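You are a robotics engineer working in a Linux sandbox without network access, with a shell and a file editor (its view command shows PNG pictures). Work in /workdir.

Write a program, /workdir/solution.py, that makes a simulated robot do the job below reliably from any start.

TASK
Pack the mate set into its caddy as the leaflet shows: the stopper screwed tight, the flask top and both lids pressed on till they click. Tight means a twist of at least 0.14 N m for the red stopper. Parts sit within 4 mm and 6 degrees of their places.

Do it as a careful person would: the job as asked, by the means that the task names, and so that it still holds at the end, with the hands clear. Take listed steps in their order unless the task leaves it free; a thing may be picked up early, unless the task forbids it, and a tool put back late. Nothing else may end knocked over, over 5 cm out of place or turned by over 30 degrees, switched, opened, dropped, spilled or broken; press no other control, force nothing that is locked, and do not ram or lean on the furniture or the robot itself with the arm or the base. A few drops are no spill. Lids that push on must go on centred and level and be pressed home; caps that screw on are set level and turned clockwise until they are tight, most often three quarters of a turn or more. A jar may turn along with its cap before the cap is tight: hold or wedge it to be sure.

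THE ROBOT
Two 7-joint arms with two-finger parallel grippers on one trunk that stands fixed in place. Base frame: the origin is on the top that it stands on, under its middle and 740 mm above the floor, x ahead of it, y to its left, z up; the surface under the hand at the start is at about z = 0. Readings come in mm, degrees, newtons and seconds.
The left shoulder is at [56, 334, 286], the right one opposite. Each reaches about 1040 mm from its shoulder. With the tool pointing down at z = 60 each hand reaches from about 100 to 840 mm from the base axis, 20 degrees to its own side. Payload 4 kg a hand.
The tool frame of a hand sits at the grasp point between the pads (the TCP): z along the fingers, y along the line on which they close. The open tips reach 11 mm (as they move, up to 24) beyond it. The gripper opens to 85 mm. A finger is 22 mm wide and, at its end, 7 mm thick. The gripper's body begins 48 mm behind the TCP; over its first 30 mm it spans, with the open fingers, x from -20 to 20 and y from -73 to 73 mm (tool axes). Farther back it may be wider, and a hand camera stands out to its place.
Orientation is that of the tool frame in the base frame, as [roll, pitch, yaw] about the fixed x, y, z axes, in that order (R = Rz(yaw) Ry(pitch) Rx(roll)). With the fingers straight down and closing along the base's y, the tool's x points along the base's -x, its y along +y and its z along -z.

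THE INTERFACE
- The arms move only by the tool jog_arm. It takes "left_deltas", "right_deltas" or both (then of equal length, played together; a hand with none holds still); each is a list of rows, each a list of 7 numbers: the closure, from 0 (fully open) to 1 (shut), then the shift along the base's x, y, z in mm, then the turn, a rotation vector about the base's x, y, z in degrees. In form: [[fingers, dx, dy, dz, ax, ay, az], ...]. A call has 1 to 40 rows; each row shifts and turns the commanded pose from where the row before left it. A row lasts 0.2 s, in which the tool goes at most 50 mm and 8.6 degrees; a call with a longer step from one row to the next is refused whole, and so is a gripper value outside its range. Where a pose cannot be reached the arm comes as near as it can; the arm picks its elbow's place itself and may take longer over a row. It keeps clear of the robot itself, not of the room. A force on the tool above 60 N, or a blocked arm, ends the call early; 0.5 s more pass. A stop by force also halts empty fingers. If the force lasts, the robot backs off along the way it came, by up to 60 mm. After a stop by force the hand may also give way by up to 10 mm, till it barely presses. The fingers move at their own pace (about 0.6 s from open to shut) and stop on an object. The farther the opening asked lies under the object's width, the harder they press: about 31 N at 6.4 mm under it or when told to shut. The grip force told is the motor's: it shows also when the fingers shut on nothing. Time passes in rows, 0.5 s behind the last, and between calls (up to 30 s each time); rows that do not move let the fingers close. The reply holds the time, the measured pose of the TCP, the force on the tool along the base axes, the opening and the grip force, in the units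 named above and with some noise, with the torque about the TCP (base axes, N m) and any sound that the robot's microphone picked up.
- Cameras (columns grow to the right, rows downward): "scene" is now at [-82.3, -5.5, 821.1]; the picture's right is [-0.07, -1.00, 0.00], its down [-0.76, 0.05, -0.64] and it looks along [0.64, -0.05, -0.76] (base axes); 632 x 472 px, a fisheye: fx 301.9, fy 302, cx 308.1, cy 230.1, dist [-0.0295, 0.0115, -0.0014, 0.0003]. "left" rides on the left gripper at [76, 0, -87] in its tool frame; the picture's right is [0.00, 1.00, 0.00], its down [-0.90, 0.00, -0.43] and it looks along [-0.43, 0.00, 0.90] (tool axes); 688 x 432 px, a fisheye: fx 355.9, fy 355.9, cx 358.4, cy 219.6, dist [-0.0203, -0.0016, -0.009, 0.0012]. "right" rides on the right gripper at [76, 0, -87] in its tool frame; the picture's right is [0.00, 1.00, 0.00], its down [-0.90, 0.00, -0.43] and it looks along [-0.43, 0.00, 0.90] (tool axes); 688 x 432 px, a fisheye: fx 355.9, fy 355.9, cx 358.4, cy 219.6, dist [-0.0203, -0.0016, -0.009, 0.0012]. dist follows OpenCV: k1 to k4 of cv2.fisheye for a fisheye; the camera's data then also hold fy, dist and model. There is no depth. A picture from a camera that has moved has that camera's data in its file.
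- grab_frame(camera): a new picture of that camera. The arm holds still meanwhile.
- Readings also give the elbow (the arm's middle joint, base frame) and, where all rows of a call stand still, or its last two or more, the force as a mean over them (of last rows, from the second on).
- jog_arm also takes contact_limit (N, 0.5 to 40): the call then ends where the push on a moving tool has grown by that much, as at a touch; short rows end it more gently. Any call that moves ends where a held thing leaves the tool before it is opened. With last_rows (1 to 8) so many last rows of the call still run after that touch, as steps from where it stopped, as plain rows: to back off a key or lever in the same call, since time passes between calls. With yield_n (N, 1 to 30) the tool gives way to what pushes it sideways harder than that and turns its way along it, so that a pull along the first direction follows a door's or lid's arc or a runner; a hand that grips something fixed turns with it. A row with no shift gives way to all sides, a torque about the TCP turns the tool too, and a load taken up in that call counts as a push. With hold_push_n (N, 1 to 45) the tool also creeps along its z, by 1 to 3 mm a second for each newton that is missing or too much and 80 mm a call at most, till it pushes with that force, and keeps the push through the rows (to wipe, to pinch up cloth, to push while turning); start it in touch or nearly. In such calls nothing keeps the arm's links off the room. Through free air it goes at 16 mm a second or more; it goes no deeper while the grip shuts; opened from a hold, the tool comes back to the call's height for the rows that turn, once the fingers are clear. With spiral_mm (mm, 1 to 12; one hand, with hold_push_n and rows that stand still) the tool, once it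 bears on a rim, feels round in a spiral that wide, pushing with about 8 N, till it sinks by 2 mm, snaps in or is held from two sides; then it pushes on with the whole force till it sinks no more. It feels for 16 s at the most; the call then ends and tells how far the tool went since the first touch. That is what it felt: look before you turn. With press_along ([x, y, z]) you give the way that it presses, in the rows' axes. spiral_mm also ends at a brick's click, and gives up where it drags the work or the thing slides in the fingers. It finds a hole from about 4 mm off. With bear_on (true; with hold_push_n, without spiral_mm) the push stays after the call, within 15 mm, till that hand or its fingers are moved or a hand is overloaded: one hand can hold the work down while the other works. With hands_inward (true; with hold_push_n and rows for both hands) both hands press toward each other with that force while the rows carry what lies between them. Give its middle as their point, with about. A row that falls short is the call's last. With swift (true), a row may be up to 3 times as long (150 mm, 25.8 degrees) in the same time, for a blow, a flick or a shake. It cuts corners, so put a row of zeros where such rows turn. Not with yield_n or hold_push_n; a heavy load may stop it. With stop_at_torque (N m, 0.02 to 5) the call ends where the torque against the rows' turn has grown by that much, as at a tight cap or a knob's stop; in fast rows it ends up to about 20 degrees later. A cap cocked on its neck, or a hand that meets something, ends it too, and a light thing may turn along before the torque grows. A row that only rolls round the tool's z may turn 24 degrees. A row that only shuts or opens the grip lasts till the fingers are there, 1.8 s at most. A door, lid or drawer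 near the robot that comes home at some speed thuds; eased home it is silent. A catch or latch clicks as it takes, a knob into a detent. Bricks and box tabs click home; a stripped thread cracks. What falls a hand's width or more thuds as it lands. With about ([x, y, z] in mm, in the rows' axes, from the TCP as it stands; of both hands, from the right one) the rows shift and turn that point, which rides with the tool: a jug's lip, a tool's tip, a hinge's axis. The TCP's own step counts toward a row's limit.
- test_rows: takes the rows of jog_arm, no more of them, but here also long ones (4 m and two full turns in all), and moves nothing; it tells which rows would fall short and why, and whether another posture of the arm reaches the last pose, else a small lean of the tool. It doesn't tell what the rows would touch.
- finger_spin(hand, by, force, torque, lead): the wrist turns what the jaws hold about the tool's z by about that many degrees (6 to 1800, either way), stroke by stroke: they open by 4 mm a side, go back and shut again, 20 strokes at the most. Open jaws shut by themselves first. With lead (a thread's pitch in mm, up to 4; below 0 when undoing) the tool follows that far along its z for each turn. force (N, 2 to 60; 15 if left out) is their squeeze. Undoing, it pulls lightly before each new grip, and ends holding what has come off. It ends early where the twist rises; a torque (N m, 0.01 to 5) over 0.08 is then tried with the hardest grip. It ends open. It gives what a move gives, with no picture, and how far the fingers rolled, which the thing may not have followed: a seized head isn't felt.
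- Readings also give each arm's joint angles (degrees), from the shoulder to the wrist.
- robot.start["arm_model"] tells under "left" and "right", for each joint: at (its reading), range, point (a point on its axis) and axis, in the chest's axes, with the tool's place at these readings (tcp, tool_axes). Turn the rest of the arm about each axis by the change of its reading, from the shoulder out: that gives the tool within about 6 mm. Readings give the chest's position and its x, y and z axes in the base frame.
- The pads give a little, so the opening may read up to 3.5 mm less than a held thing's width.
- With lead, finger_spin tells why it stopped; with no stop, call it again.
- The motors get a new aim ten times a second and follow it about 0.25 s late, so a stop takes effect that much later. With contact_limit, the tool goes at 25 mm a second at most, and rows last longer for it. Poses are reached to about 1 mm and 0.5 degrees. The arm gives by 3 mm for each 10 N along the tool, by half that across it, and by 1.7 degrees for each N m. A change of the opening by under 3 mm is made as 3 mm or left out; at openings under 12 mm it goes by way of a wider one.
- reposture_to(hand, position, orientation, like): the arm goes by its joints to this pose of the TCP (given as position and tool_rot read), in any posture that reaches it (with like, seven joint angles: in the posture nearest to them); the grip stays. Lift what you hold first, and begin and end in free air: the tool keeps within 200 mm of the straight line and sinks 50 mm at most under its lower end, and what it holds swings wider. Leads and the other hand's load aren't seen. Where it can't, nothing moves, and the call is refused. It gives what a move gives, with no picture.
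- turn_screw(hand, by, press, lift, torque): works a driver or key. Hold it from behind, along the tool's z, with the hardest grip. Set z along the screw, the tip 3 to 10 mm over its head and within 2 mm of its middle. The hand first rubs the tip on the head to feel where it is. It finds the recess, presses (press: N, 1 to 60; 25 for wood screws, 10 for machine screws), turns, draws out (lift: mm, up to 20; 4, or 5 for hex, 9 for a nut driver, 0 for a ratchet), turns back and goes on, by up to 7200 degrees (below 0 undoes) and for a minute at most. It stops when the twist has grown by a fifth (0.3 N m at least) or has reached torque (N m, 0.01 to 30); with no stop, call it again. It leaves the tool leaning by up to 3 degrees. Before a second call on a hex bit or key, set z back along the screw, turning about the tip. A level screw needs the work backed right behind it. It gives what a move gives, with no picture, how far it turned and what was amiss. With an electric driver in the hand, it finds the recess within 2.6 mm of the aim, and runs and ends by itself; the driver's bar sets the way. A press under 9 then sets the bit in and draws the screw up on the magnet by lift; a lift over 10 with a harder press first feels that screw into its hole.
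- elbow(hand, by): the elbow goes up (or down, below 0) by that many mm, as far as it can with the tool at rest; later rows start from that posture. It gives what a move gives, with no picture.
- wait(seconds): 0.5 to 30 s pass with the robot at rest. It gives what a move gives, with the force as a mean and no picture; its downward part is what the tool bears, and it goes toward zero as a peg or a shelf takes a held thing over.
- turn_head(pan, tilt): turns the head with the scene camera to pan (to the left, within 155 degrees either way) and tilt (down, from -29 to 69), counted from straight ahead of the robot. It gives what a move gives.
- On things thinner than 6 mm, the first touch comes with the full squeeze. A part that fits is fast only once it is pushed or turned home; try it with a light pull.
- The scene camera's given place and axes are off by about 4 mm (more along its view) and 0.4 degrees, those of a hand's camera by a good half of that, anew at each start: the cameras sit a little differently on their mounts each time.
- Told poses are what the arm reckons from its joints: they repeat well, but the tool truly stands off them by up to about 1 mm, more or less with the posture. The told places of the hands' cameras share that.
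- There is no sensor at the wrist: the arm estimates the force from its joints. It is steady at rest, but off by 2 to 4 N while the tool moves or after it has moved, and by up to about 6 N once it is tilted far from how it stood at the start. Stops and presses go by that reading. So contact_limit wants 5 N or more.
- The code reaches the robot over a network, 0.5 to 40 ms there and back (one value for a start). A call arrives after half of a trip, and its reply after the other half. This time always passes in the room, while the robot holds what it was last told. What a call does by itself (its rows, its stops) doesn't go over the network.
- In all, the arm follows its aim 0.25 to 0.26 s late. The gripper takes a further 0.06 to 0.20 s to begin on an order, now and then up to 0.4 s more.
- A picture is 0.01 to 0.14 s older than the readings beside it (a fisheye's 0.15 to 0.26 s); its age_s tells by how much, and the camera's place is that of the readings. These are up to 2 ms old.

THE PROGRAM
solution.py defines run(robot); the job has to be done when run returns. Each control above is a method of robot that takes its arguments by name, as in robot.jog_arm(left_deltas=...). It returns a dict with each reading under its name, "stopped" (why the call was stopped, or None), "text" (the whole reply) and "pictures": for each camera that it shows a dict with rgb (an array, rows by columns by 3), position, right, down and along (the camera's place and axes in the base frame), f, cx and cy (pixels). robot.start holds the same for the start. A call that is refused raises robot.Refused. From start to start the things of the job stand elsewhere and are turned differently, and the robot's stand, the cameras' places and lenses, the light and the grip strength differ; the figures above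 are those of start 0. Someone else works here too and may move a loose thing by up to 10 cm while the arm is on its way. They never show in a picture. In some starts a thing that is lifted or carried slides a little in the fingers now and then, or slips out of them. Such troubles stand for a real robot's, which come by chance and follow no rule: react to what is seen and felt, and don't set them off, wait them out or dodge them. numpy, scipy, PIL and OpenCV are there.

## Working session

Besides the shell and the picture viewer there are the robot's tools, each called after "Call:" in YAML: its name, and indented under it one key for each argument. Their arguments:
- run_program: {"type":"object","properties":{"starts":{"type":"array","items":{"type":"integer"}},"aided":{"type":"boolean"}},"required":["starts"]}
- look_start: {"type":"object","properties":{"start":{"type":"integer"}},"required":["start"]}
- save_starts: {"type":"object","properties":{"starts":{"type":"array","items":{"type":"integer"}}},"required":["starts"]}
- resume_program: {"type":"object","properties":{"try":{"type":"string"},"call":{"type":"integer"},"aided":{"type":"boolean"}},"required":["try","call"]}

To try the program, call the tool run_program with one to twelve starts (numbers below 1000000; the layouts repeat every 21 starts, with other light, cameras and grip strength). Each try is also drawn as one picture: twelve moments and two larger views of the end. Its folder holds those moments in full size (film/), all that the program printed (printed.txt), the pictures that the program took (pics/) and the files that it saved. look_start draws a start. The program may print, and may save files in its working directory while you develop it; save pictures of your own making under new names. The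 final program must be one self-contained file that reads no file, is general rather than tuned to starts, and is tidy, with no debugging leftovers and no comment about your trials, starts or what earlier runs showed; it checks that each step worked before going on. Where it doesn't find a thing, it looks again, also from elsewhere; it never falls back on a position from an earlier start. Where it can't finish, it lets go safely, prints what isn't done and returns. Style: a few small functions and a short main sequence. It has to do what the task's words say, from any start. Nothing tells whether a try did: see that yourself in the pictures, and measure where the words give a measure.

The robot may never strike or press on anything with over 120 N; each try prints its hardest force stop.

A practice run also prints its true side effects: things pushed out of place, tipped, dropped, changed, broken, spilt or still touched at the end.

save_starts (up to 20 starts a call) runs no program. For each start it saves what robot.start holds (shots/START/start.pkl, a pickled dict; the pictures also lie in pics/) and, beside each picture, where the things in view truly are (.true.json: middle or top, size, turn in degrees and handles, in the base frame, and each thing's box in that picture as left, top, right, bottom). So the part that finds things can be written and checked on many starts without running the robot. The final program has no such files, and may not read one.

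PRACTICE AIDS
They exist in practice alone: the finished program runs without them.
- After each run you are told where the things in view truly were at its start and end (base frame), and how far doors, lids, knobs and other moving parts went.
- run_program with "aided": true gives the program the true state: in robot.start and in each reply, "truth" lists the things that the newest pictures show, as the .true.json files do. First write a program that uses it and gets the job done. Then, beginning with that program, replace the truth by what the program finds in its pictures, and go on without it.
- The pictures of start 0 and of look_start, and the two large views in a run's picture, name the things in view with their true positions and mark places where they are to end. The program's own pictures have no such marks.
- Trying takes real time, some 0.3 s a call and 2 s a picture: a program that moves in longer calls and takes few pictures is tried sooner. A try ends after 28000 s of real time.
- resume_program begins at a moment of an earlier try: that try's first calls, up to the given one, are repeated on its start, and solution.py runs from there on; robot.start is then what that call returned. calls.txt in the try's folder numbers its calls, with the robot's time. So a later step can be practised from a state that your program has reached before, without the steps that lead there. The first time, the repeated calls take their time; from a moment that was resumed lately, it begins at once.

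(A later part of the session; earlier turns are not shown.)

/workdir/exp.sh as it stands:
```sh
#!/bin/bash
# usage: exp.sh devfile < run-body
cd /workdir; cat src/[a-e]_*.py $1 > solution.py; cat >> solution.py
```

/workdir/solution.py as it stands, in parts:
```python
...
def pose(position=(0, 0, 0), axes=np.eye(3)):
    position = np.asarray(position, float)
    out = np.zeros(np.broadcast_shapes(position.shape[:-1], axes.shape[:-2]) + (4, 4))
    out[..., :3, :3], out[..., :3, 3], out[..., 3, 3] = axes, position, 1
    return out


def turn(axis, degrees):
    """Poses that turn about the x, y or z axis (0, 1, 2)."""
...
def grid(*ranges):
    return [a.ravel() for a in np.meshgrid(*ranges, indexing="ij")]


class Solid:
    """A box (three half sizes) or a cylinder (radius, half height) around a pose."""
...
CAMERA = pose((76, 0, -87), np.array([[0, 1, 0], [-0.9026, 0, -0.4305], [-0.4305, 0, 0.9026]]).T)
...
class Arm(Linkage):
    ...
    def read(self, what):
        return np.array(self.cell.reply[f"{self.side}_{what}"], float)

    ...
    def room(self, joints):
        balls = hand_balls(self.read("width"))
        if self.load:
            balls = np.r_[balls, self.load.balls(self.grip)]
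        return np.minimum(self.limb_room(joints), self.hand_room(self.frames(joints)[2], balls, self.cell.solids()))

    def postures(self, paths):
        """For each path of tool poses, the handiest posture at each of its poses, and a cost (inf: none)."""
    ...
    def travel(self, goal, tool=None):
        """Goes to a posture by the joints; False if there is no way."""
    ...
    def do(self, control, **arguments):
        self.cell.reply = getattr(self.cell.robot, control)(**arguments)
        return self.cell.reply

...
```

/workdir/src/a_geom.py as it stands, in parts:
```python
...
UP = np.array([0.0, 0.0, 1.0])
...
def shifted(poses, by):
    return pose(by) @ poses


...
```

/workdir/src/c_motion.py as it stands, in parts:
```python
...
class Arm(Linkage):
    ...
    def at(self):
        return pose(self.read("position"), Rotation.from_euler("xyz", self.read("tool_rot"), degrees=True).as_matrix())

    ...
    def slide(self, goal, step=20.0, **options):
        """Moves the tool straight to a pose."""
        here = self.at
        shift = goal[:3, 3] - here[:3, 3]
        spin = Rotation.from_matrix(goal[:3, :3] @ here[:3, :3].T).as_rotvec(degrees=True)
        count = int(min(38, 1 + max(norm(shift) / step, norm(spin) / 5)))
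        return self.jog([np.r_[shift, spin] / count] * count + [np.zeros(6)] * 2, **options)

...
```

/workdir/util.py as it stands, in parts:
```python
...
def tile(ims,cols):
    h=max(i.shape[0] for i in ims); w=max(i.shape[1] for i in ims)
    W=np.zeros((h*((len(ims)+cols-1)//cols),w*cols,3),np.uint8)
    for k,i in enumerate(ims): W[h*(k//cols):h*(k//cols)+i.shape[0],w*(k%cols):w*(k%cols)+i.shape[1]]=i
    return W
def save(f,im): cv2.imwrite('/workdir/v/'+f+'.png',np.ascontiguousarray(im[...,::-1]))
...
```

```bash
cd /workdir && cat runs/016_start4/printed.txt | cut -c1-220 ; ls -la runs/016_start4; cp runs/016_start4/e16*.pkl data/
```

```text
measured green lid [562.4  401.84  17.7 ] [0.15 0.1  0.98] 0.807087789546353 [562.0, 402.0, 19.0]
measured green lid [562.43 401.97  17.97] [0.14 0.11 0.98] 0.780237654429521 [562.0, 402.0, 19.0]
pick green lid 255.0 0.776397027205868 18.06588667744154
at grasp p [566.1, 405.3, 45.5] F [0.2, 0.8, -0.2] w 33.7 g 0.0 stop  None
err [-0.39  0.32  0.02]
closed p [566.3, 405.2, 45.7] F [-0.1, -0.5, 0.8] w 15.5 g 34.8 stop  None
[-0.15  0.3  42.18] [ 0. -0. -1.]
lifted p [566.4, 405.3, 105.3] F [-0.6, 0.1, -1.5] w 15.5 g 34.6 stop  None
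inhand [-0.91  0.31 42.74] [ 0.03 -0.   -1.  ] 0.7430589632573855
    TRUE green lid ([562.0, 402.0, 78.0], 11, [59.0, 97.0])
hover 300.0 1.41050292409367 15.270812129519783
inhand [-0.9   0.37 42.83] [ 0.04 -0.01 -1.  ] 0.7206804663743619
host [397.92 -24.36  12.01] 0.17450333751859956
inhand [-0.84  0.37 42.74] [ 0.04 -0.01 -1.  ] 0.7472603853550932
host [397.24 -24.55  12.02] 0.17266683251068052
err [0.78 0.22 3.13] [ 47.9  32.3   0.2  91.3   2.7  55.9 -63.6]
lower p [397.0, -24.5, 127.1] F [0.3, -0.4, 0.2] w 15.5 g 35.1 stop  None
    TRUE green lid ([398.0, -24.0, 100.0], 1, [85.0, 114.0])
press p [396.9, -24.7, 125.8] F [-1.1, 0.0, -0.5] w 15.5 g 34.5 stop  None
press p [397.3, -24.7, 124.6] F [-0.8, -0.5, -0.9] w 15.5 g 35.5 stop  None
press p [397.3, -25.4, 124.0] F [-0.9, -1.1, 2.4] w 15.5 g 35.1 stop  None
press p [397.3, -25.3, 124.0] F [-0.9, -1.4, 2.8] w 15.5 g 35.1 stop  None
press p [397.4, -25.9, 123.7] F [-1.3, -0.3, 6.3] w 15.5 g 35.1 stop  None
press p [397.6, -26.4, 123.4] F [-1.2, 0.8, 7.9] w 15.5 g 34.8 stop  None
press p [397.7, -26.3, 123.2] F [-0.8, 0.1, 8.7] w 15.5 g 34.5 stop  None
press p [397.3, -26.7, 123.0] F [-1.8, 2.1, 13.4] w 15.5 g 34.4 stop  None
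press p [397.7, -26.9, 122.9] F [-1.5, 1.5, 14.7] w 15.5 g 34.8 stop  None
press p [397.5, -27.2, 122.6] F [-2.9, 2.5, 17.4] w 15.5 g 34.7 stop  None
press p [397.9, -27.2, 122.6] F [-2.6, 1.9, 20.0] w 15.5 g 34.5 stop  None
press p [397.6, -27.2, 122.5] F [-3.0, 2.0, 21.2] w 15.5 g 35.0 stop  None
press p [398.1, -27.8, 122.3] F [-3.0, 2.7, 24.7] w 15.5 g 35.1 stop  None
press p [397.8, -28.1, 122.2] F [-3.2, 3.6, 25.9] w 15.5 g 34.5 stop  None
    TRUE green lid ([398.0, -28.0, 95.0], 1, [80.0, 110.0])
 p [397.7, -27.4, 122.8] F [-2.7, 2.0, 16.7] w 15.5 g 34.8 stop  None
foot [397.9  -27.96  80.05]
open p [397.9, -27.3, 122.8] F [0.7, -1.1, -1.4] w 31.1 g 0.1 stop  None
    TRUE green lid ([404.0, -14.0, 36.0], 114, [-1.0, 74.0])
measured white lid [498.28 198.33  19.  ] [-0.06 -0.28  0.96] 0.7721767438656584 [498.0, 198.0, 20.0]
measured white lid [498.22 198.57  19.16] [-0.06 -0.29  0.96] 0.7800278400209344 [498.0, 198.0, 20.0]
pick white lid 180.0 1.4705346100984589 16.123656558404885
at grasp p [496.3, 191.4, 45.4] F [0.6, -1.7, -0.3] w 34.4 g 0.0 stop  None
err [-0.3   0.94 -0.49]
closed p [496.3, 191.4, 45.4] F [0.3, -1.7, -0.3] w 15.9 g 35.1 stop  None
[ 0.44  1.04 41.24] [-0.   -0.01 -1.  ]
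lifted p [496.8, 191.3, 105.5] F [1.1, -2.0, -1.5] w 15.9 g 34.1 stop  None
inhand [-0.19  0.62 41.67] [ 0.02 -0.01 -1.  ] 0.7450092130429088
    TRUE white lid ([498.0, 199.0, 80.0], 16, [58.0, 102.0])
hover 0.0 1.1412835194756037 23.25106700164019
inhand [ 0.17  0.62 41.11] [ 0.02 -0.01 -1.  ] 0.6331087718712122
host [454.16  14.01  12.18] 0.7291530713511784
inhand [ 0.34  0.57 40.88] [ 0.02 -0.01 -1.  ] 0.6653225882166116
host [453.52  13.57  12.31] 0.6183284286688191
err [ 0.62 -0.64  3.11] [ 38.7  35.2  -0.7  89.5   1.4  54.6 -40.1]
lower p [453.3, 13.4, 128.8] F [0.0, 0.2, 0.8] w 15.9 g 34.9 stop stopped in row 6 (left hand): the force on the tool changed by as much None
    TRUE white lid ([454.0, 13.0, 102.0], 1, [88.0, 117.0])
foot [454.36  12.9   87.93]
open p [452.3, 13.5, 128.7] F [0.0, 0.6, -0.2] w 32.6 g 0.0 stop  None
    TRUE white lid ([454.0, 14.0, 102.0], 0, [88.0, 116.0])
lower p [452.8, 13.4, 140.3] F [-0.6, -0.4, -0.1] w 0.0 g 25.6 stop stopped in row 7 (left hand): the force on the tool changed by as much None
press p [453.2, 13.2, 140.2] F [-1.2, 0.0, 3.1] w 0.0 g 25.0 stop  None
press p [453.0, 13.1, 140.2] F [-0.4, 0.1, 4.5] w 0.0 g 24.8 stop  None
press p [453.2, 12.9, 140.1] F [-1.2, 0.1, 8.1] w 0.0 g 24.9 stop  None
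press p [453.4, 12.7, 140.2] F [-1.4, 0.4, 9.9] w 0.0 g 24.6 stop  None
press p [454.0, 12.5, 140.1] F [-2.0, 1.5, 13.9] w 0.0 g 24.9 stop  None
press p [454.2, 12.7, 140.0] F [-2.5, 1.3, 15.4] w 0.0 g 25.2 stop  None
press p [454.0, 12.8, 139.9] F [-2.0, 1.0, 16.8] w 0.0 g 25.1 stop  None
press p [454.1, 12.8, 139.0] F [-3.3, 1.9, 19.1] w 0.0 g 24.7 stop  snap
    TRUE white lid ([455.0, 13.0, 101.0], 0, [87.0, 115.0])
    TRUE white lid ([454.0, 13.0, 101.0], 0, [87.0, 115.0])
measured straw [341.21 306.35  90.38] [-0.   -0.01  1.  ] 0.7408995062584889 [341.0, 306.0, 92.0]
pick straw 210.0 1.3425955056151975 22.765161573942137
at grasp p [340.2, 305.7, 148.7] F [-0.5, -1.2, -1.1] w 30.0 g 0.1 stop  None
err [-0.72 -0.27  0.27]
closed p [340.2, 305.7, 148.7] F [-0.4, -1.2, -1.0] w 11.8 g 34.8 stop  None
[  1.58   0.19 142.32] [-0.01 -0.   -1.  ]
lifted p [340.0, 306.1, 208.5] F [-0.6, -0.4, -1.6] w 11.8 g 34.6 stop  None
inhand [ -5.01   0.75 139.81] [ 0.04 -0.   -1.  ] 0.6551387002615472
hover 285.0 1.7048237889696514 31.596344685977478
inhand [  0.05   0.44 138.83] [ 0.02 -0.   -1.  ] 0.7878081363517859
host [436.78 -15.44  -0.08] 0.9017095946993329
inhand [ -1.38   0.43 138.68] [ 0.03 -0.   -1.  ] 0.776388950566611
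host [436.59 -15.29  -0.18] 0.9062399625175167
err [-0.43 -0.07  3.21] [ 43.8  36.6  -0.9  77.2   1.6  65.  -30.8]
lower p [452.0, -48.8, 152.5] F [0.1, -0.4, 0.1] w 11.8 g 34.9 stop stopped in row 12 (left hand): the force on the tool changed by as muc None
    TRUE straw ([453.0, -49.0, 96.0], 0, [12.0, 180.0])
foot [454.29 -49.21  14.74]
open p [452.1, -48.8, 153.4] F [0.6, -0.6, -0.5] w 27.8 g 0.1 stop  None
    TRUE straw ([453.0, -48.0, 96.0], 0, [12.0, 180.0])
measured brush [353.42 362.35  81.88] [ 0.03 -0.04  1.  ] 0.7973763517468807 [353.0, 362.0, 83.0]
pick brush 210.0 0.8642769249470231 80.11186647951403
at grasp p [356.5, 359.3, 161.4] F [0.1, 0.2, -0.3] w 30.7 g 0.0 stop  None
err [ 0.55  0.37 -0.41]
closed p [356.5, 359.3, 161.5] F [0.2, 0.3, 0.0] w 11.5 g 35.0 stop  None
[ -0.5    0.22 154.74] [-0. -0. -1.]
lifted p [356.5, 359.3, 221.8] F [-0.3, -0.4, -2.2] w 11.5 g 34.8 stop  None
inhand [  1.1    0.42 154.47] [-0.02 -0.   -1.  ] 0.8016089638881861
hover 300.0 1.8032973504745748 36.94554995396905
inhand [  1.26   0.24 154.06] [-0.02  0.   -1.  ] 0.8479095011042445
host [436.54 -15.23  -0.22] 0.92840989123188
inhand [  1.12   0.24 154.01] [-0.01  0.   -1.  ] 0.833491466882107
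host [436.58 -15.11  -0.25] 0.9113098022860409
err [-0.27 -0.27  3.14] [ 37.5  40.2  -0.1  67.4  -0.6  73.4 -37.6]
lower p [507.0, -18.8, 165.5] F [1.1, -0.4, -0.7] w 11.5 g 34.9 stop stopped in row 13 (left hand): the force on the tool changed by as muc None
    TRUE brush ([505.0, -19.0, 87.0], 1, [12.0, 162.0])
foot [505.54 -18.62  12.3 ]
open p [507.1, -18.0, 166.2] F [0.2, -0.8, -0.1] w 27.8 g 0.1 stop  None
    TRUE brush ([505.0, -18.0, 87.0], 1, [12.0, 162.0])
measured gourd [ 339.33 -223.1    48.22] [-0.01  0.01  1.  ] 0.7236649408381957 [339.0, -223.0, 47.0]
pick gourd 165.0 1.3397810545492561 38.87831935756706
at grasp p [338.9, -222.1, 94.4] F [-0.2, 0.4, 0.4] w 70.7 g 0.1 stop  None
err [-0.16  0.68  0.33]
closed p [339.1, -222.1, 94.6] F [-0.1, 1.6, -0.9] w 52.9 g 34.8 stop  None
[-0.29  0.67 85.39] [ 0. -0. -1.]
lifted p [338.8, -222.5, 154.9] F [-1.4, 0.7, -0.8] w 52.9 g 34.8 stop  None
inhand [-2.54 -0.52 84.92] [ 0.03  0.01 -1.  ] 0.7395507648651847
hover 15.0 0.6595748523736884 21.312328656867464
inhand [-2.22 -0.79 85.04] [ 0.03  0.01 -1.  ] 0.7346337787163408
host [435.26 -14.74   0.01] 0.896547712377991
inhand [-2.15 -0.85 85.55] [ 0.02  0.01 -1.  ] 0.7435017956517956
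host [435.45 -15.03   0.28] 0.9025587289499936
err [-0.09  0.53  3.16] [39.4 45.7  0.4 69.8  0.7 63.2 -9.4]
lower p [521.5, 42.0, 99.0] F [-2.3, -0.7, 1.2] w 52.5 g 33.3 stop stopped in row 12 (right hand): the force on the tool changed by as mu None
    TRUE gourd ([522.0, 41.0, 51.0], 1, [12.0, 91.0])
foot [520.38  42.03  14.12]
open p [520.5, 42.1, 99.7] F [-0.7, 2.0, 0.1] w 68.8 g 0.1 stop  None
    TRUE gourd ([521.0, 41.0, 51.0], 0, [12.0, 90.0])
total 26976
drwxr-xr-x  4 agent agent     4096 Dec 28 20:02 .
drwxr-xr-x 17 agent agent     4096 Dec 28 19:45 ..
-rw-r--r--  1 agent agent     8241 Jan  1  1970 calls.txt
-rw-r--r--  1 agent agent 12550302 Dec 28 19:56 e16.pkl
-rw-r--r--  1 agent agent 13447223 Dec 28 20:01 e16b.pkl
drwxr-xr-x  2 agent agent     4096 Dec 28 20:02 film
-rw-r--r--  1 agent agent  1534262 Jan  1  1970 film.png
drwxr-xr-x  2 agent agent     4096 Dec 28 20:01 pics
-rw-r--r--  1 agent agent     8340 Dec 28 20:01 printed.txt
-rw-r--r--  1 agent agent    38555 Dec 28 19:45 solution.py
```

View /workdir/runs/016_start4/film.png

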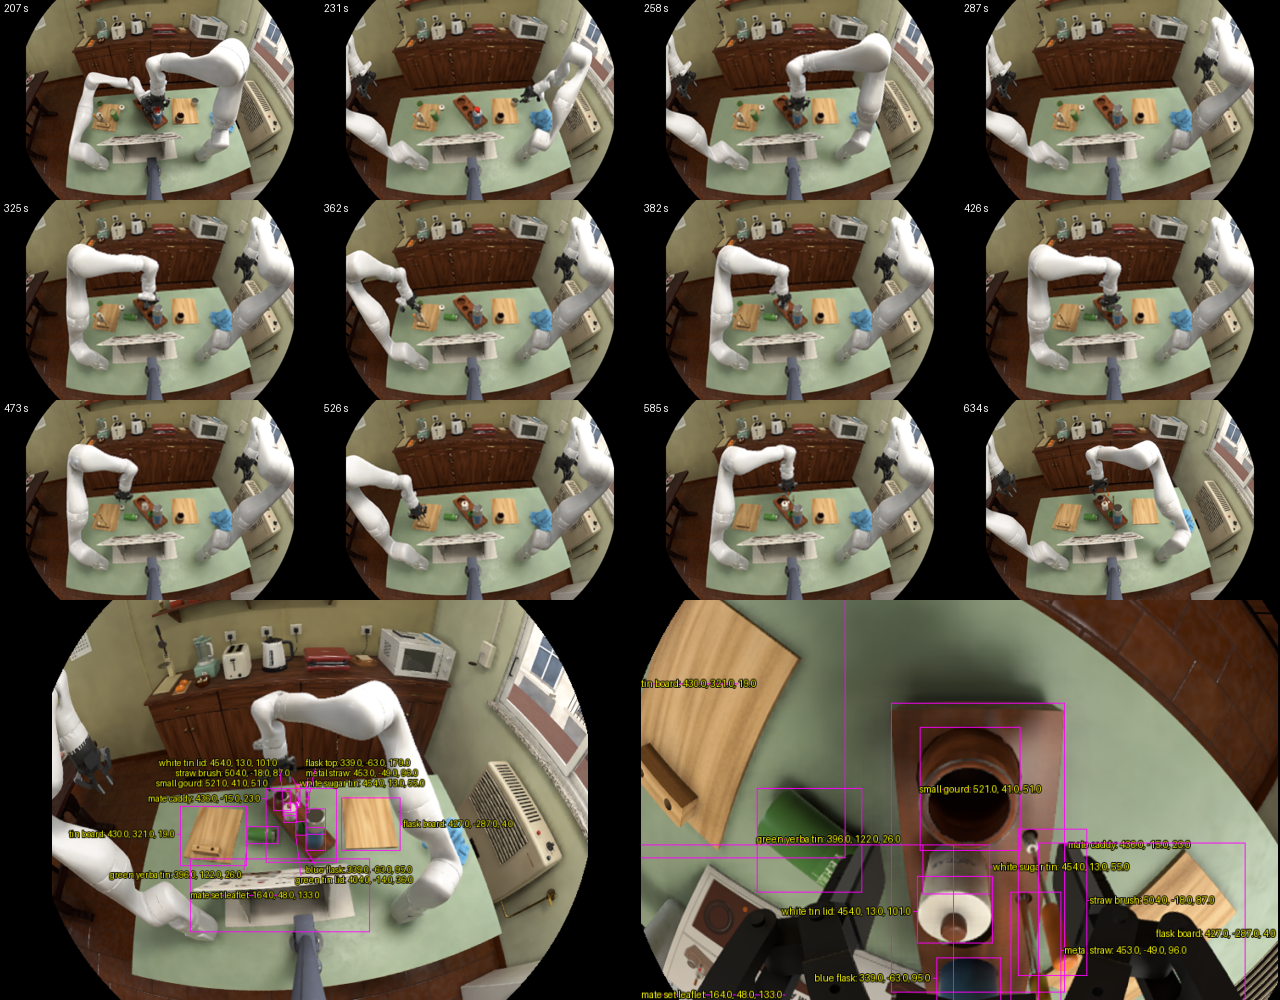

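```bash
cd /workdir; python3 -c "
from util import *
S=pickle.load(open('data/e16.pkl','rb'))
for s in S: t=s['truth']['green yerba tin']; print(s['tag'],s['reply']['clock'],s['reply']['left_position'],t['centre'],t['tilt'],t['foot_top_z'])
save('a',tile([s['pic']['rgb'] for s in S[:8]],2)[::1,::1])
"; ls -la --time-style=full-iso runs/016_start4/pics | head -50 | awk '{print $7,$9}' | tr '\n' ' '
```

```text
green lid 392.1 [562.1, 401.9, 93.4] [396.0, 122.0, 26.0] 90 [-6.0, 58.0]
green lid 396.3 [543.6, 433.7, 83.3] [396.0, 122.0, 26.0] 90 [-6.0, 58.0]
green lid 400.4 [562.1, 401.6, 92.4] [396.0, 122.0, 26.0] 90 [-6.0, 58.0]
green lid 404.4 [544.3, 433.0, 82.7] [396.0, 122.0, 26.0] 90 [-6.0, 58.0]
held green lid 416.5 [566.2, 405.3, 105.2] [396.0, 122.0, 26.0] 90 [-6.0, 58.0]
hover green lid 421.7 [398.1, -24.0, 179.9] [396.0, 122.0, 26.0] 90 [-6.0, 58.0]
hover green lid 424.3 [396.6, -24.2, 163.0] [396.0, 122.0, 26.0] 90 [-6.0, 58.0]
white lid 455.4 [498.0, 198.2, 94.2] [396.0, 122.0, 26.0] 90 [-6.0, 58.0]
white lid 459.4 [498.0, 234.8, 84.3] [396.0, 122.0, 26.0] 90 [-6.0, 58.0]
white lid 463.5 [498.1, 198.6, 93.1] [396.0, 122.0, 26.0] 90 [-6.0, 58.0]
white lid 467.4 [498.2, 235.5, 83.0] [396.0, 122.0, 26.0] 90 [-6.0, 58.0]
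held white lid 480.2 [496.7, 191.3, 105.3] [396.0, 122.0, 26.0] 90 [-6.0, 58.0]
hover white lid 485.0 [453.6, 14.0, 163.8] [396.0, 122.0, 26.0] 90 [-6.0, 58.0]
hover white lid 487.6 [452.9, 14.8, 146.3] [396.0, 122.0, 26.0] 90 [-6.0, 58.0]
  20:01:15.819093329 . 20:02:08.281540807 .. 00:00:00.000000000 240_left.json 00:00:00.000000000 240_left.png 00:00:00.000000000 243_left.json 00:00:00.000000000 243_left.png 00:00:00.000000000 246_left.json 00:00:00.000000000 246_left.png 00:00:00.000000000 250_left.json 00:00:00.000000000 250_left.png 00:00:00.000000000 257_left.json 00:00:00.000000000 257_left.png 00:00:00.000000000 258_left.json 00:00:00.000000000 258_left.png 00:00:00.000000000 262_left.json 00:00:00.000000000 262_left.png 00:00:00.000000000 265_left.json 00:00:00.000000000 265_left.png 00:00:00.000000000 269_left.json 00:00:00.000000000 269_left.png 00:00:00.000000000 284_left.json 00:00:00.000000000 284_left.png 00:00:00.000000000 289_left.json 00:00:00.000000000 289_left.png 00:00:00.000000000 292_left.json 00:00:00.000000000 292_left.png 00:00:00.000000000 295_left.json 00:00:00.000000000 295_left.png 00:00:00.000000000 298_left.json 00:00:00.000000000 298_left.png 00:00:00.000000000 301_left.json 00:00:00.000000000 301_left.png 00:00:00.000000000 310_left.json 00:00:00.000000000 310_left.png 00:00:00.000000000 311_left.json 00:00:00.000000000 311_left.png 00:00:00.000000000 316_left.json 00:00:00.000000000 316_left.png 00:00:00.000000000 319_left.json 00:00:00.000000000 319_left.png 00:00:00.000000000 322_left.json 00:00:00.000000000 322_left.png 00:00:00.000000000 325_left.json 00:00:00.000000000 325_left.png 00:00:00.000000000 337_left.json 00:00:00.000000000 337_left.png 00:00:00.000000000 339_left.json 00:00:00.000000000 339_left.png 00:00:00.000000000 342_left.json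 
```

```bash
cd /workdir
cat > dev2.py <<'EOF'

import pickle, time
np.set_printoptions(precision=1,suppress=True,linewidth=200)
class Cell:
    def __init__(s,robot):
        s.robot=robot; s.reply=robot.start; s.arms=[Arm(s,'left'),Arm(s,'right')]
        s.T={t['name']:t for t in robot.start.get('truth',[])}; s.shots=[]
    def solids(s): return [Solid(pose((400,0,135)),(900,1100,135))]
    def tall_solids(s): return []
    def shoot(s,cam,tag):
        r=s.robot.grab_frame(camera=cam); p=dict(r['pictures'][cam]); p['rgb']=cv2.imencode('.png',p['rgb'])[1]
        s.T.update({t['name']:t for t in r['truth']})
        s.shots.append(dict(tag=tag,cam=cam,pic=p,truth=dict(s.T),reply={k:v for k,v in s.reply.items() if k not in('pictures','truth')}))
    def goto(s,arm,tools,extra=0):
        q,c=arm.postures(tools[:,None]); c=c+extra
        ok=np.isfinite(c); c[ok]+=np.where(arm.room(q[ok,0])<8,np.inf,0)
        for i in np.argsort(c)[:4]:
            if np.isfinite(c[i]) and arm.travel(q[i,0],tools[i]): print(arm.side,s.reply['clock'],arm.joints,c[i],i); return True
        print('NO GOTO'); return False
def survey(c,arm,spots):
    sg=np.sign(arm.shoulder[1])
    for x,y,h in spots:
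        dh,=grid([0,-20,20,-40,40])
        cams=pose((x,sg*y,430))@turn(2,sg*h+dh-90)@turn(0,180)
        if c.goto(arm,cams@np.linalg.inv(CAMERA),np.abs(dh)/20):
            arm.do('wait',seconds=.5); c.shoot(arm.side,'survey')
def run(robot):
    t0=time.time()
    c=Cell(robot); L,R=c.arms
    survey(c,L,[(340,540,30)])
    survey(c,R,[(130,170,180),(430,170,0),(730,170,0),(660,520,20),(340,540,30)])
    c.reply=robot.turn_head(pan=0,tilt=58); c.reply=robot.wait(seconds=.5); c.shoot('scene','scene')
    survey(c,L,[(660,520,20),(730,170,0),(430,170,0),(130,170,180)])
    pickle.dump(c.shots,open('survey.pkl','wb')); print('real',time.time()-t0)
EOF
./exp.sh dev2.py </dev/null
cat > fake.py <<'EOF'
# kinematic stand-in for the robot: checks planning offline
import pickle, numpy as np
class Refused(Exception): pass
class Fake:
    Refused=Refused
    def __init__(s,n,g):
        s.start=pickle.load(open(f'/workdir/shots/{n}/start.pkl','rb')); s.r={k:v for k,v in s.start.items() if k not in('pictures','arm_model')}; s.g=g; s.calls=0
    def reposture_to(s,hand,position,orientation,like):
        s.calls+=1; s.r=dict(s.r); s.r[hand+'_position']=position; s.r[hand+'_tool_rot']=orientation; s.r[hand+'_joint angles']=like; return s.r
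    def wait(s,**k): return s.r
    def turn_head(s,**k): return s.r
    def grab_frame(s,camera): return dict(pictures=s.start['pictures'],truth=[])
EOF
python3 - <<'EOF'
import os
os.chdir('/tmp')
import sys; sys.path.insert(0,'/workdir')
from fake import *
g={}; exec(open('/workdir/solution.py').read(),g)
for n in (0,1,8): r=Fake(n,g); print(r.start['left_position'],r.start['right_position']); g['run'](r); print(r.calls)
EOF
```

```text
[315.6, 726.9, 296.3] [454.3, -66.5, 287.8]
left 0.0 [-43.3 -15.5   0.  122.7  -7.7  48.1  17.2] 0.9938290989202228 0
right 0.0 [ 34.1  -1.5   0.  111.7 -14.   91.3 148.2] 0.5075418439079963 0
right 0.0 [ 37.6  -4.8   0.  114.7  19.7  51.1 -47.5] 0.5156230894443358 0
right 0.0 [ 17.4  31.4   0.   67.2   8.8  57.3 -20.6] 0.6046698024730035 0
right 0.0 [-16.9  22.4   0.   81.8   1.7  50.4  -3.9] 0.35242401226716547 0
right 0.0 [-43.3 -15.5   0.  122.8  -7.7  48.1  17.2] 0.8175417813645607 0
left 0.0 [-16.9  22.4   0.   81.8   1.7  50.4  -3.9] 0.5878399990354517 0
left 0.0 [ 17.4  31.4   0.   67.2   8.8  57.3 -20.6] 0.35237183489305784 0
left 0.0 [ 37.6  -4.8   0.  114.7  19.7  51.1 -47.5] 0.6047198331611625 0
left 0.0 [ 34.1  -1.5   0.  111.7 -14.   91.4 148.2] 0.515409410934018 0
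real 0.42023611068725586
21
[539.1, 69.3, 305.8] [436.8, -438.8, 321.6]
left 0.0 [-43.3 -15.5   0.  122.7  -7.6  48.2  17.1] 1.5574961050922742 0
right 0.0 [ 34.1  -1.5   0.  111.7 -14.   91.4 148.2] 0.9137983350285132 0
right 0.0 [ 37.6  -4.8   0.  114.7  19.7  51.1 -47.5] 0.5154977796535578 0
right 0.0 [ 17.4  31.4   0.   67.1   8.8  57.3 -20.6] 0.6047354989506758 0
right 0.0 [-16.9  22.4   0.   81.7   1.7  50.4  -3.9] 0.35229127334097393 0
right 0.0 [-43.3 -15.5   0.  122.7  -7.7  48.1  17.2] 0.8141143872026813 0
left 0.0 [-16.9  22.4   0.   81.7   1.7  50.4  -3.9] 0.5877965775327554 0
left 0.0 [ 17.4  31.4   0.   67.1   8.8  57.3 -20.6] 0.3524619476673418 0
left 0.0 [ 37.6  -4.8   0.  114.7  19.7  51.1 -47.5] 0.6048201303546015 0
left 0.0 [ 34.2  -1.6   0.  111.7 -14.   91.4 148.2] 0.514809593849765 0
real 0.43262791633605957
25
[405.3, 543.6, 296.6] [498.8, -335.2, 244.3]
left 0.0 [-43.3 -15.4   0.  122.7  -7.6  48.1  17.1] 1.1307792413108662 0
right 0.0 [-17.1  -0.4 -50.  110.5 -13.8  91.6 149.4] 1.1493737701985736 0
right 0.0 [-18.7  -6.  -50.  113.5  11.4  49.1 -37.9] 0.9889256450059133 0
right 0.0 [ 17.4  31.5   0.   67.1   8.8  57.3 -20.6] 0.9041967885631599 0
right 0.0 [-16.9  22.4   0.   81.7   1.7  50.4  -3.9] 0.35234286939759585 0
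right 0.0 [-43.3 -15.5   0.  122.7  -7.6  48.1  17.1] 0.8159145839084762 0
left 0.0 [-16.9  22.4   0.   81.7   1.7  50.4  -3.9] 0.5879454985376481 0
left 0.0 [ 17.4  31.5   0.   67.1   8.8  57.3 -20.6] 0.35213705563466347 0
left 0.0 [ 37.6  -4.8   0.  114.7  19.7  51.1 -47.4] 0.6049651356694143 0
left 0.0 [ 34.1  -1.5   0.  111.7 -14.   91.3 148.2] 0.5151989972122043 0
real 0.405933141708374
21
```

```bash
cd /workdir && python3 - <<'EOF'
s=open('dev2.py').read()
s=s.replace("    survey(c,L,[(340,540,30)])\n","    for a in c.arms:\n        if a.at[2,3]<320: a.slide(shifted(a.at,UP*(325-a.at[2,3])),30)\n    survey(c,L,[(340,540,30)])\n")
open('dev2.py','w').write(s)
EOF
./exp.sh dev2.py </dev/null; df -h /workdir | tail -1
```

```text
/dev/vda        252G  1.8G   80G   3% /
```

Call:
run_program:
  starts: [1,2,5,10]
  aided: true

```text
start 1: the program ran to its end; ended at 87 s after 49 calls; force stops 0; side effects: none; picture: runs/017_start1/film.png
truly, at the start (base frame, mm): mate caddy middle [538.0, -187.0, 23.0], turned -49.0 degrees; blue flask middle [298.0, -574.0, 29.0], turned -82.0 degrees; green yerba tin middle [506.0, 31.0, 58.0], turned 174.0 degrees; white sugar tin middle [503.0, 148.0, 51.0], turned -95.0 degrees; small gourd middle [482.0, -429.0, 47.0], turned 38.0 degrees; metal straw middle [445.0, 91.0, 92.0], turned 87.0 degrees; straw brush middle [451.0, 148.0, 83.0], turned 86.0 degrees; red stopper middle [667.0, -559.0, 18.0], turned -69.0 degrees; flask top middle [559.0, -539.0, 35.0], turned -147.0 degrees; green tin lid middle [654.0, 202.0, 19.0], turned -10.0 degrees; white tin lid middle [599.0, 29.0, 22.0], turned -30.0 degrees; tin board middle [531.0, 116.0, 19.0], turned 87.0 degrees; flask board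 middle [527.0, -508.0, 4.0], turned 94.0 degrees; mate set leaflet middle [263.0, -223.0, 133.0], turned 88.0 degrees; sky-blue t-shirt middle [384.0, -773.0, 32.0], its own corners (two of the hem, then the upper outer ends) [[380.0, -694.0, 1.0], [388.0, -766.0, 1.0], [286.0, -822.0, 1.0], [461.0, -718.0, 1.0]], the middle of its top edge [362.0, -857.0, 5.0], 20% lying open
truly, at the end (base frame, mm): mate caddy middle [538.0, -187.0, 23.0], turned -49.0 degrees; blue flask middle [298.0, -574.0, 29.0], turned -82.0 degrees; green yerba tin middle [506.0, 31.0, 58.0], turned 174.0 degrees; white sugar tin middle [503.0, 148.0, 51.0], turned -95.0 degrees; small gourd middle [482.0, -429.0, 47.0], turned 38.0 degrees; metal straw middle [445.0, 91.0, 92.0], turned 87.0 degrees; straw brush middle [451.0, 148.0, 83.0], turned 86.0 degrees; red stopper middle [667.0, -559.0, 18.0], turned -69.0 degrees; flask top middle [559.0, -539.0, 35.0], turned -147.0 degrees; green tin lid middle [654.0, 202.0, 19.0], turned -10.0 degrees; white tin lid middle [599.0, 29.0, 22.0], turned -30.0 degrees; flask board middle [527.0, -508.0, 4.0], turned 94.0 degrees; sky-blue t-shirt middle [384.0, -773.0, 32.0], its own corners (two of the hem, then the upper outer ends) [[380.0, -694.0, 1.0], [388.0, -766.0, 1.0], [286.0, -822.0, 1.0], [461.0, -718.0, 1.0]], the middle of its top edge [362.0, -857.0, 5.0], 20% lying open; mate set leaflet middle [263.0, -223.0, 133.0], turned 88.0 degrees
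left 9.1 [-41.3 -15.5   1.4 122.9  -6.7  47.8  16.2] 1.5861961050922742 0
right 29.2 [ 37.7  -1.5   3.7 111.8 -14.   91.3 148.5] 0.9132983350285131 0
right 43.5 [ 33.3  -4.5  -3.8 114.3  19.   51.2 -46.7] 0.5144864958684134 0
right 48.3 [ 17.7  31.6   0.4  66.9   8.6  57.5 -20.4] 0.5965165784254589 0
right 51.8 [-15.9  22.4   1.5  81.5   1.   50.8  -3.3] 0.3560602085723743 0
right 56.4 [-42.  -15.5   0.8 122.8  -6.9  48.   16.5] 0.8268745957750556 0
left 63.5 [-16.7  22.5   0.1  81.5   2.1  50.5  -4.3] 0.5823993714001471 0
left 67.0 [ 17.   31.8  -0.9  66.5   9.7  57.9 -21.4] 0.3511613190674888 0
left 71.6 [ 38.9  -5.1   1.3 115.1  19.9  50.7 -47.5] 0.616810111743443 0
left 85.9 [ 35.3  -1.4   1.3 111.7 -14.   91.4 148.4] 0.530149482106322 0
real 181.5541431903839

start 2: the program ran to its end; ended at 78 s after 49 calls; force stops 0; side effects: none; picture: runs/017_start2/film.png
truly, at the start (base frame, mm): mate caddy middle [520.0, 239.0, 23.0], turned -40.0 degrees; blue flask middle [812.0, 180.0, 91.0], turned -145.0 degrees; green yerba tin middle [287.0, 183.0, 58.0], turned 175.0 degrees; white sugar tin middle [76.0, 186.0, 22.0], turned -93.0 degrees; small gourd middle [652.0, 74.0, 31.0], turned 117.0 degrees; metal straw middle [259.0, 105.0, 92.0], turned 175.0 degrees; straw brush middle [202.0, 113.0, 83.0], turned 175.0 degrees; red stopper middle [741.0, 252.0, 23.0], turned 97.0 degrees; flask top middle [952.0, 285.0, 31.0], turned 159.0 degrees; green tin lid middle [241.0, 271.0, 22.0], turned 139.0 degrees; white tin lid middle [323.0, 267.0, 22.0], turned -102.0 degrees; mate set leaflet middle [413.0, -86.0, 133.0], turned 171.0 degrees; tin board middle [237.0, 192.0, 19.0], turned 175.0 degrees
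truly, at the end (base frame, mm): mate caddy middle [520.0, 239.0, 23.0], turned -40.0 degrees; blue flask middle [812.0, 180.0, 91.0], turned -145.0 degrees; green yerba tin middle [287.0, 183.0, 58.0], turned 175.0 degrees; white sugar tin middle [76.0, 186.0, 22.0], turned -93.0 degrees; small gourd middle [652.0, 74.0, 31.0], turned 117.0 degrees; metal straw middle [259.0, 105.0, 92.0], turned 175.0 degrees; straw brush middle [202.0, 113.0, 83.0], turned 175.0 degrees; red stopper middle [741.0, 252.0, 23.0], turned 97.0 degrees; flask top middle [952.0, 285.0, 31.0], turned 159.0 degrees; green tin lid middle [241.0, 271.0, 22.0], turned 139.0 degrees; white tin lid middle [323.0, 267.0, 22.0], turned -102.0 degrees; tin board middle [237.0, 192.0, 19.0], turned 175.0 degrees; mate set leaflet middle [413.0, -86.0, 133.0], turned 171.0 degrees
left 15.2 [-41.  -15.5   1.8 122.8  -6.8  48.1  16.5] 1.598014391832744 0
right 18.5 [ 30.3  -1.5  -3.6 111.7 -14.   91.3 148.4] 0.41473880846348105 0
right 32.9 [ 34.5  -4.7  -2.9 114.6  19.5  51.  -47.2] 0.5541294945282987 0
right 37.5 [ 16.4  31.7  -1.5  66.7   9.5  57.7 -20.8] 0.602368896069304 0
right 41.1 [-16.9  22.4   0.4  81.6   1.   50.6  -3.1] 0.35932967736257543 0
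right 45.6 [-41.5 -15.5   1.4 122.7  -7.   48.1  16.3] 0.817298445571753 0
left 53.0 [-16.6  22.5   0.3  81.6   1.8  50.6  -4.2] 0.5834163751782563 0
left 56.5 [ 17.   31.5  -0.9  66.9   9.5  57.7 -21.2] 0.3509153876879189 0
left 62.0 [ 35.6  -4.6  -2.1 114.4  19.9  51.3 -47.7] 0.6104726242562948 0
left 76.5 [ 34.4  -1.4   0.4 111.6 -13.9  91.4 148.2] 0.5124489851508598 0
real 158.57518029212952

start 5: the program ran to its end; ended at 68 s after 45 calls; force stops 0; side effects: none; picture: runs/017_start5/film.png
truly, at the start (base frame, mm): mate caddy middle [433.0, -37.0, 23.0], turned -148.0 degrees; blue flask middle [758.0, -276.0, 91.0], turned -112.0 degrees; green yerba tin middle [261.0, 170.0, 58.0], turned 49.0 degrees; white sugar tin middle [-25.0, 141.0, 22.0], turned -135.0 degrees; small gourd middle [555.0, -303.0, 47.0], turned 23.0 degrees; metal straw middle [190.0, 87.0, 92.0], turned 138.0 degrees; straw brush middle [149.0, 127.0, 83.0], turned 138.0 degrees; red stopper middle [696.0, -236.0, 23.0], turned 22.0 degrees; flask top middle [714.0, -145.0, 33.0], turned -119.0 degrees; green tin lid middle [385.0, 179.0, 18.0], turned 120.0 degrees; white tin lid middle [228.0, 26.0, 20.0], turned 108.0 degrees; mate set leaflet middle [268.0, -256.0, 133.0], turned 136.0 degrees; flask board middle [670.0, -270.0, 4.0], turned 153.0 degrees; tin board middle [225.0, 170.0, 19.0], turned 138.0 degrees
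truly, at the end (base frame, mm): mate caddy middle [433.0, -37.0, 23.0], turned -148.0 degrees; blue flask middle [758.0, -276.0, 91.0], turned -112.0 degrees; green yerba tin middle [261.0, 170.0, 58.0], turned 49.0 degrees; white sugar tin middle [-25.0, 141.0, 22.0], turned -135.0 degrees; small gourd middle [555.0, -303.0, 47.0], turned 23.0 degrees; metal straw middle [190.0, 87.0, 92.0], turned 138.0 degrees; straw brush middle [149.0, 127.0, 83.0], turned 138.0 degrees; red stopper middle [696.0, -236.0, 23.0], turned 22.0 degrees; flask top middle [714.0, -145.0, 33.0], turned -119.0 degrees; green tin lid middle [385.0, 179.0, 18.0], turned 120.0 degrees; white tin lid middle [228.0, 26.0, 20.0], turned 108.0 degrees; tin board middle [225.0, 170.0, 19.0], turned 138.0 degrees; mate set leaflet middle [268.0, -256.0, 133.0], turned 136.0 degrees
left 8.7 [-41.9 -15.6   1.1 122.8  -7.2  48.   16.7] 1.3627891848503009 0
right 12.6 [-18.6  -0.3 -51.6 110.5 -13.7  91.6 149.2] 1.1258779842336617 0
right 26.6 [-19.9  -6.2 -51.  113.6  11.1  48.9 -37.6] 0.9889691040854767 0
right 31.2 [ 17.3  31.5  -0.3  67.1   9.1  57.3 -20.6] 0.9145172797330278 0
right 34.6 [-16.1  22.4   1.3  81.7   0.7  50.6  -3.1] 0.3541682421134915 0
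right 38.9 [-41.4 -15.6   1.5 122.8  -7.1  48.   16.7] 0.8215650743222376 0
left 45.4 [-16.7  22.5  -0.1  81.7   2.   50.5  -4.2] 0.5856395865245119 0
left 48.8 [ 17.   31.4  -0.9  67.4   9.8  57.  -21.4] 0.3542888816453866 0
left 53.3 [ 38.8  -4.9   1.  114.8  19.9  51.  -47.9] 0.60575563797509 0
left 67.5 [ 35.8  -1.3   1.6 111.5 -13.9  91.5 148.1] 0.5258222354690839 0
real 149.908629655838

start 10: the program ran to its end; ended at 75 s after 48 calls; force stops 0; side effects: none; picture: runs/017_start10/film.png
truly, at the start (base frame, mm): mate caddy middle [606.0, 193.0, 23.0], turned -91.0 degrees; blue flask middle [922.0, -41.0, 29.0], turned -179.0 degrees; green yerba tin middle [417.0, 259.0, 50.0], turned -171.0 degrees; white sugar tin middle [145.0, 93.0, 51.0], turned 34.0 degrees; small gourd middle [749.0, 98.0, 47.0], turned -176.0 degrees; metal straw middle [265.0, 116.0, 92.0], turned -179.0 degrees; straw brush middle [207.0, 118.0, 83.0], turned -179.0 degrees; red stopper middle [869.0, 152.0, 23.0], turned 99.0 degrees; flask top middle [775.0, 319.0, 31.0], turned -92.0 degrees; green tin lid middle [139.0, 252.0, 22.0], turned 107.0 degrees; white tin lid middle [405.0, 82.0, 14.0], turned 44.0 degrees; mate set leaflet middle [458.0, -104.0, 133.0], turned 169.0 degrees; tin board middle [234.0, 201.0, 19.0], turned -179.0 degrees
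truly, at the end (base frame, mm): mate caddy middle [606.0, 193.0, 23.0], turned -91.0 degrees; blue flask middle [922.0, -41.0, 29.0], turned -179.0 degrees; green yerba tin middle [417.0, 259.0, 50.0], turned -171.0 degrees; white sugar tin middle [145.0, 93.0, 51.0], turned 34.0 degrees; small gourd middle [749.0, 98.0, 47.0], turned -176.0 degrees; metal straw middle [265.0, 116.0, 92.0], turned -179.0 degrees; straw brush middle [207.0, 118.0, 83.0], turned -179.0 degrees; red stopper middle [869.0, 152.0, 23.0], turned 99.0 degrees; flask top middle [775.0, 319.0, 31.0], turned -92.0 degrees; green tin lid middle [139.0, 252.0, 22.0], turned 107.0 degrees; white tin lid middle [405.0, 82.0, 14.0], turned 44.0 degrees; tin board middle [234.0, 201.0, 19.0], turned -179.0 degrees
left 14.2 [-41.3 -15.4   1.5 122.6  -6.9  48.2  16.1] 1.5452696389785274 0
right 17.6 [ 33.   -1.7  -0.9 111.9 -14.1  91.2 148.3] 0.4288457672914528 0
right 31.8 [ 38.2  -4.7   0.4 114.6  19.9  51.3 -47.4] 0.524662484866839 0
right 36.6 [ 17.7  31.6   0.6  66.8   8.2  57.6 -20. ] 0.609666654239059 0
right 40.1 [-15.6  22.3   2.2  81.8  -0.1  50.5  -2.2] 0.35668396972661154 0
right 44.6 [-41.3 -15.5   1.6 122.8  -6.9  48.1  16.2] 0.8291280315844649 0
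left 51.7 [-17.3  22.4  -0.6  81.8   2.1  50.3  -4.3] 0.5816135689572708 0
left 55.2 [ 16.6  31.4  -1.6  67.3  10.1  57.2 -21.3] 0.359113462366002 0
left 59.8 [ 38.8  -4.8   0.9 114.7  20.   51.3 -47.7] 0.6109862932573775 0
left 74.1 [ 37.5  -1.3   3.2 111.6 -13.9  91.5 148.3] 0.5239304059191506 0
real 162.69282817840576
```

```bash
cd /workdir; ls -la --time-style=full-iso runs/*/survey.pkl; for d in runs/*; do if [ -f $d/survey.pkl ]; then cp $d/survey.pkl data/survey_${d##*start}.pkl; tail -1 $d/printed.txt; fi; done
```

```text
-rw-r--r-- 1 agent agent 4574754 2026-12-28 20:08:58.241540807 +0000 runs/017_start1/survey.pkl
-rw-r--r-- 1 agent agent 4548563 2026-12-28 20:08:37.341540807 +0000 runs/017_start10/survey.pkl
-rw-r--r-- 1 agent agent 4883605 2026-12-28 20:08:33.701540807 +0000 runs/017_start2/survey.pkl
-rw-r--r-- 1 agent agent 4904356 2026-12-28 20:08:27.005540807 +0000 runs/017_start5/survey.pkl
real 181.5541431903839
real 162.69282817840576
real 158.57518029212952
real 149.908629655838
```

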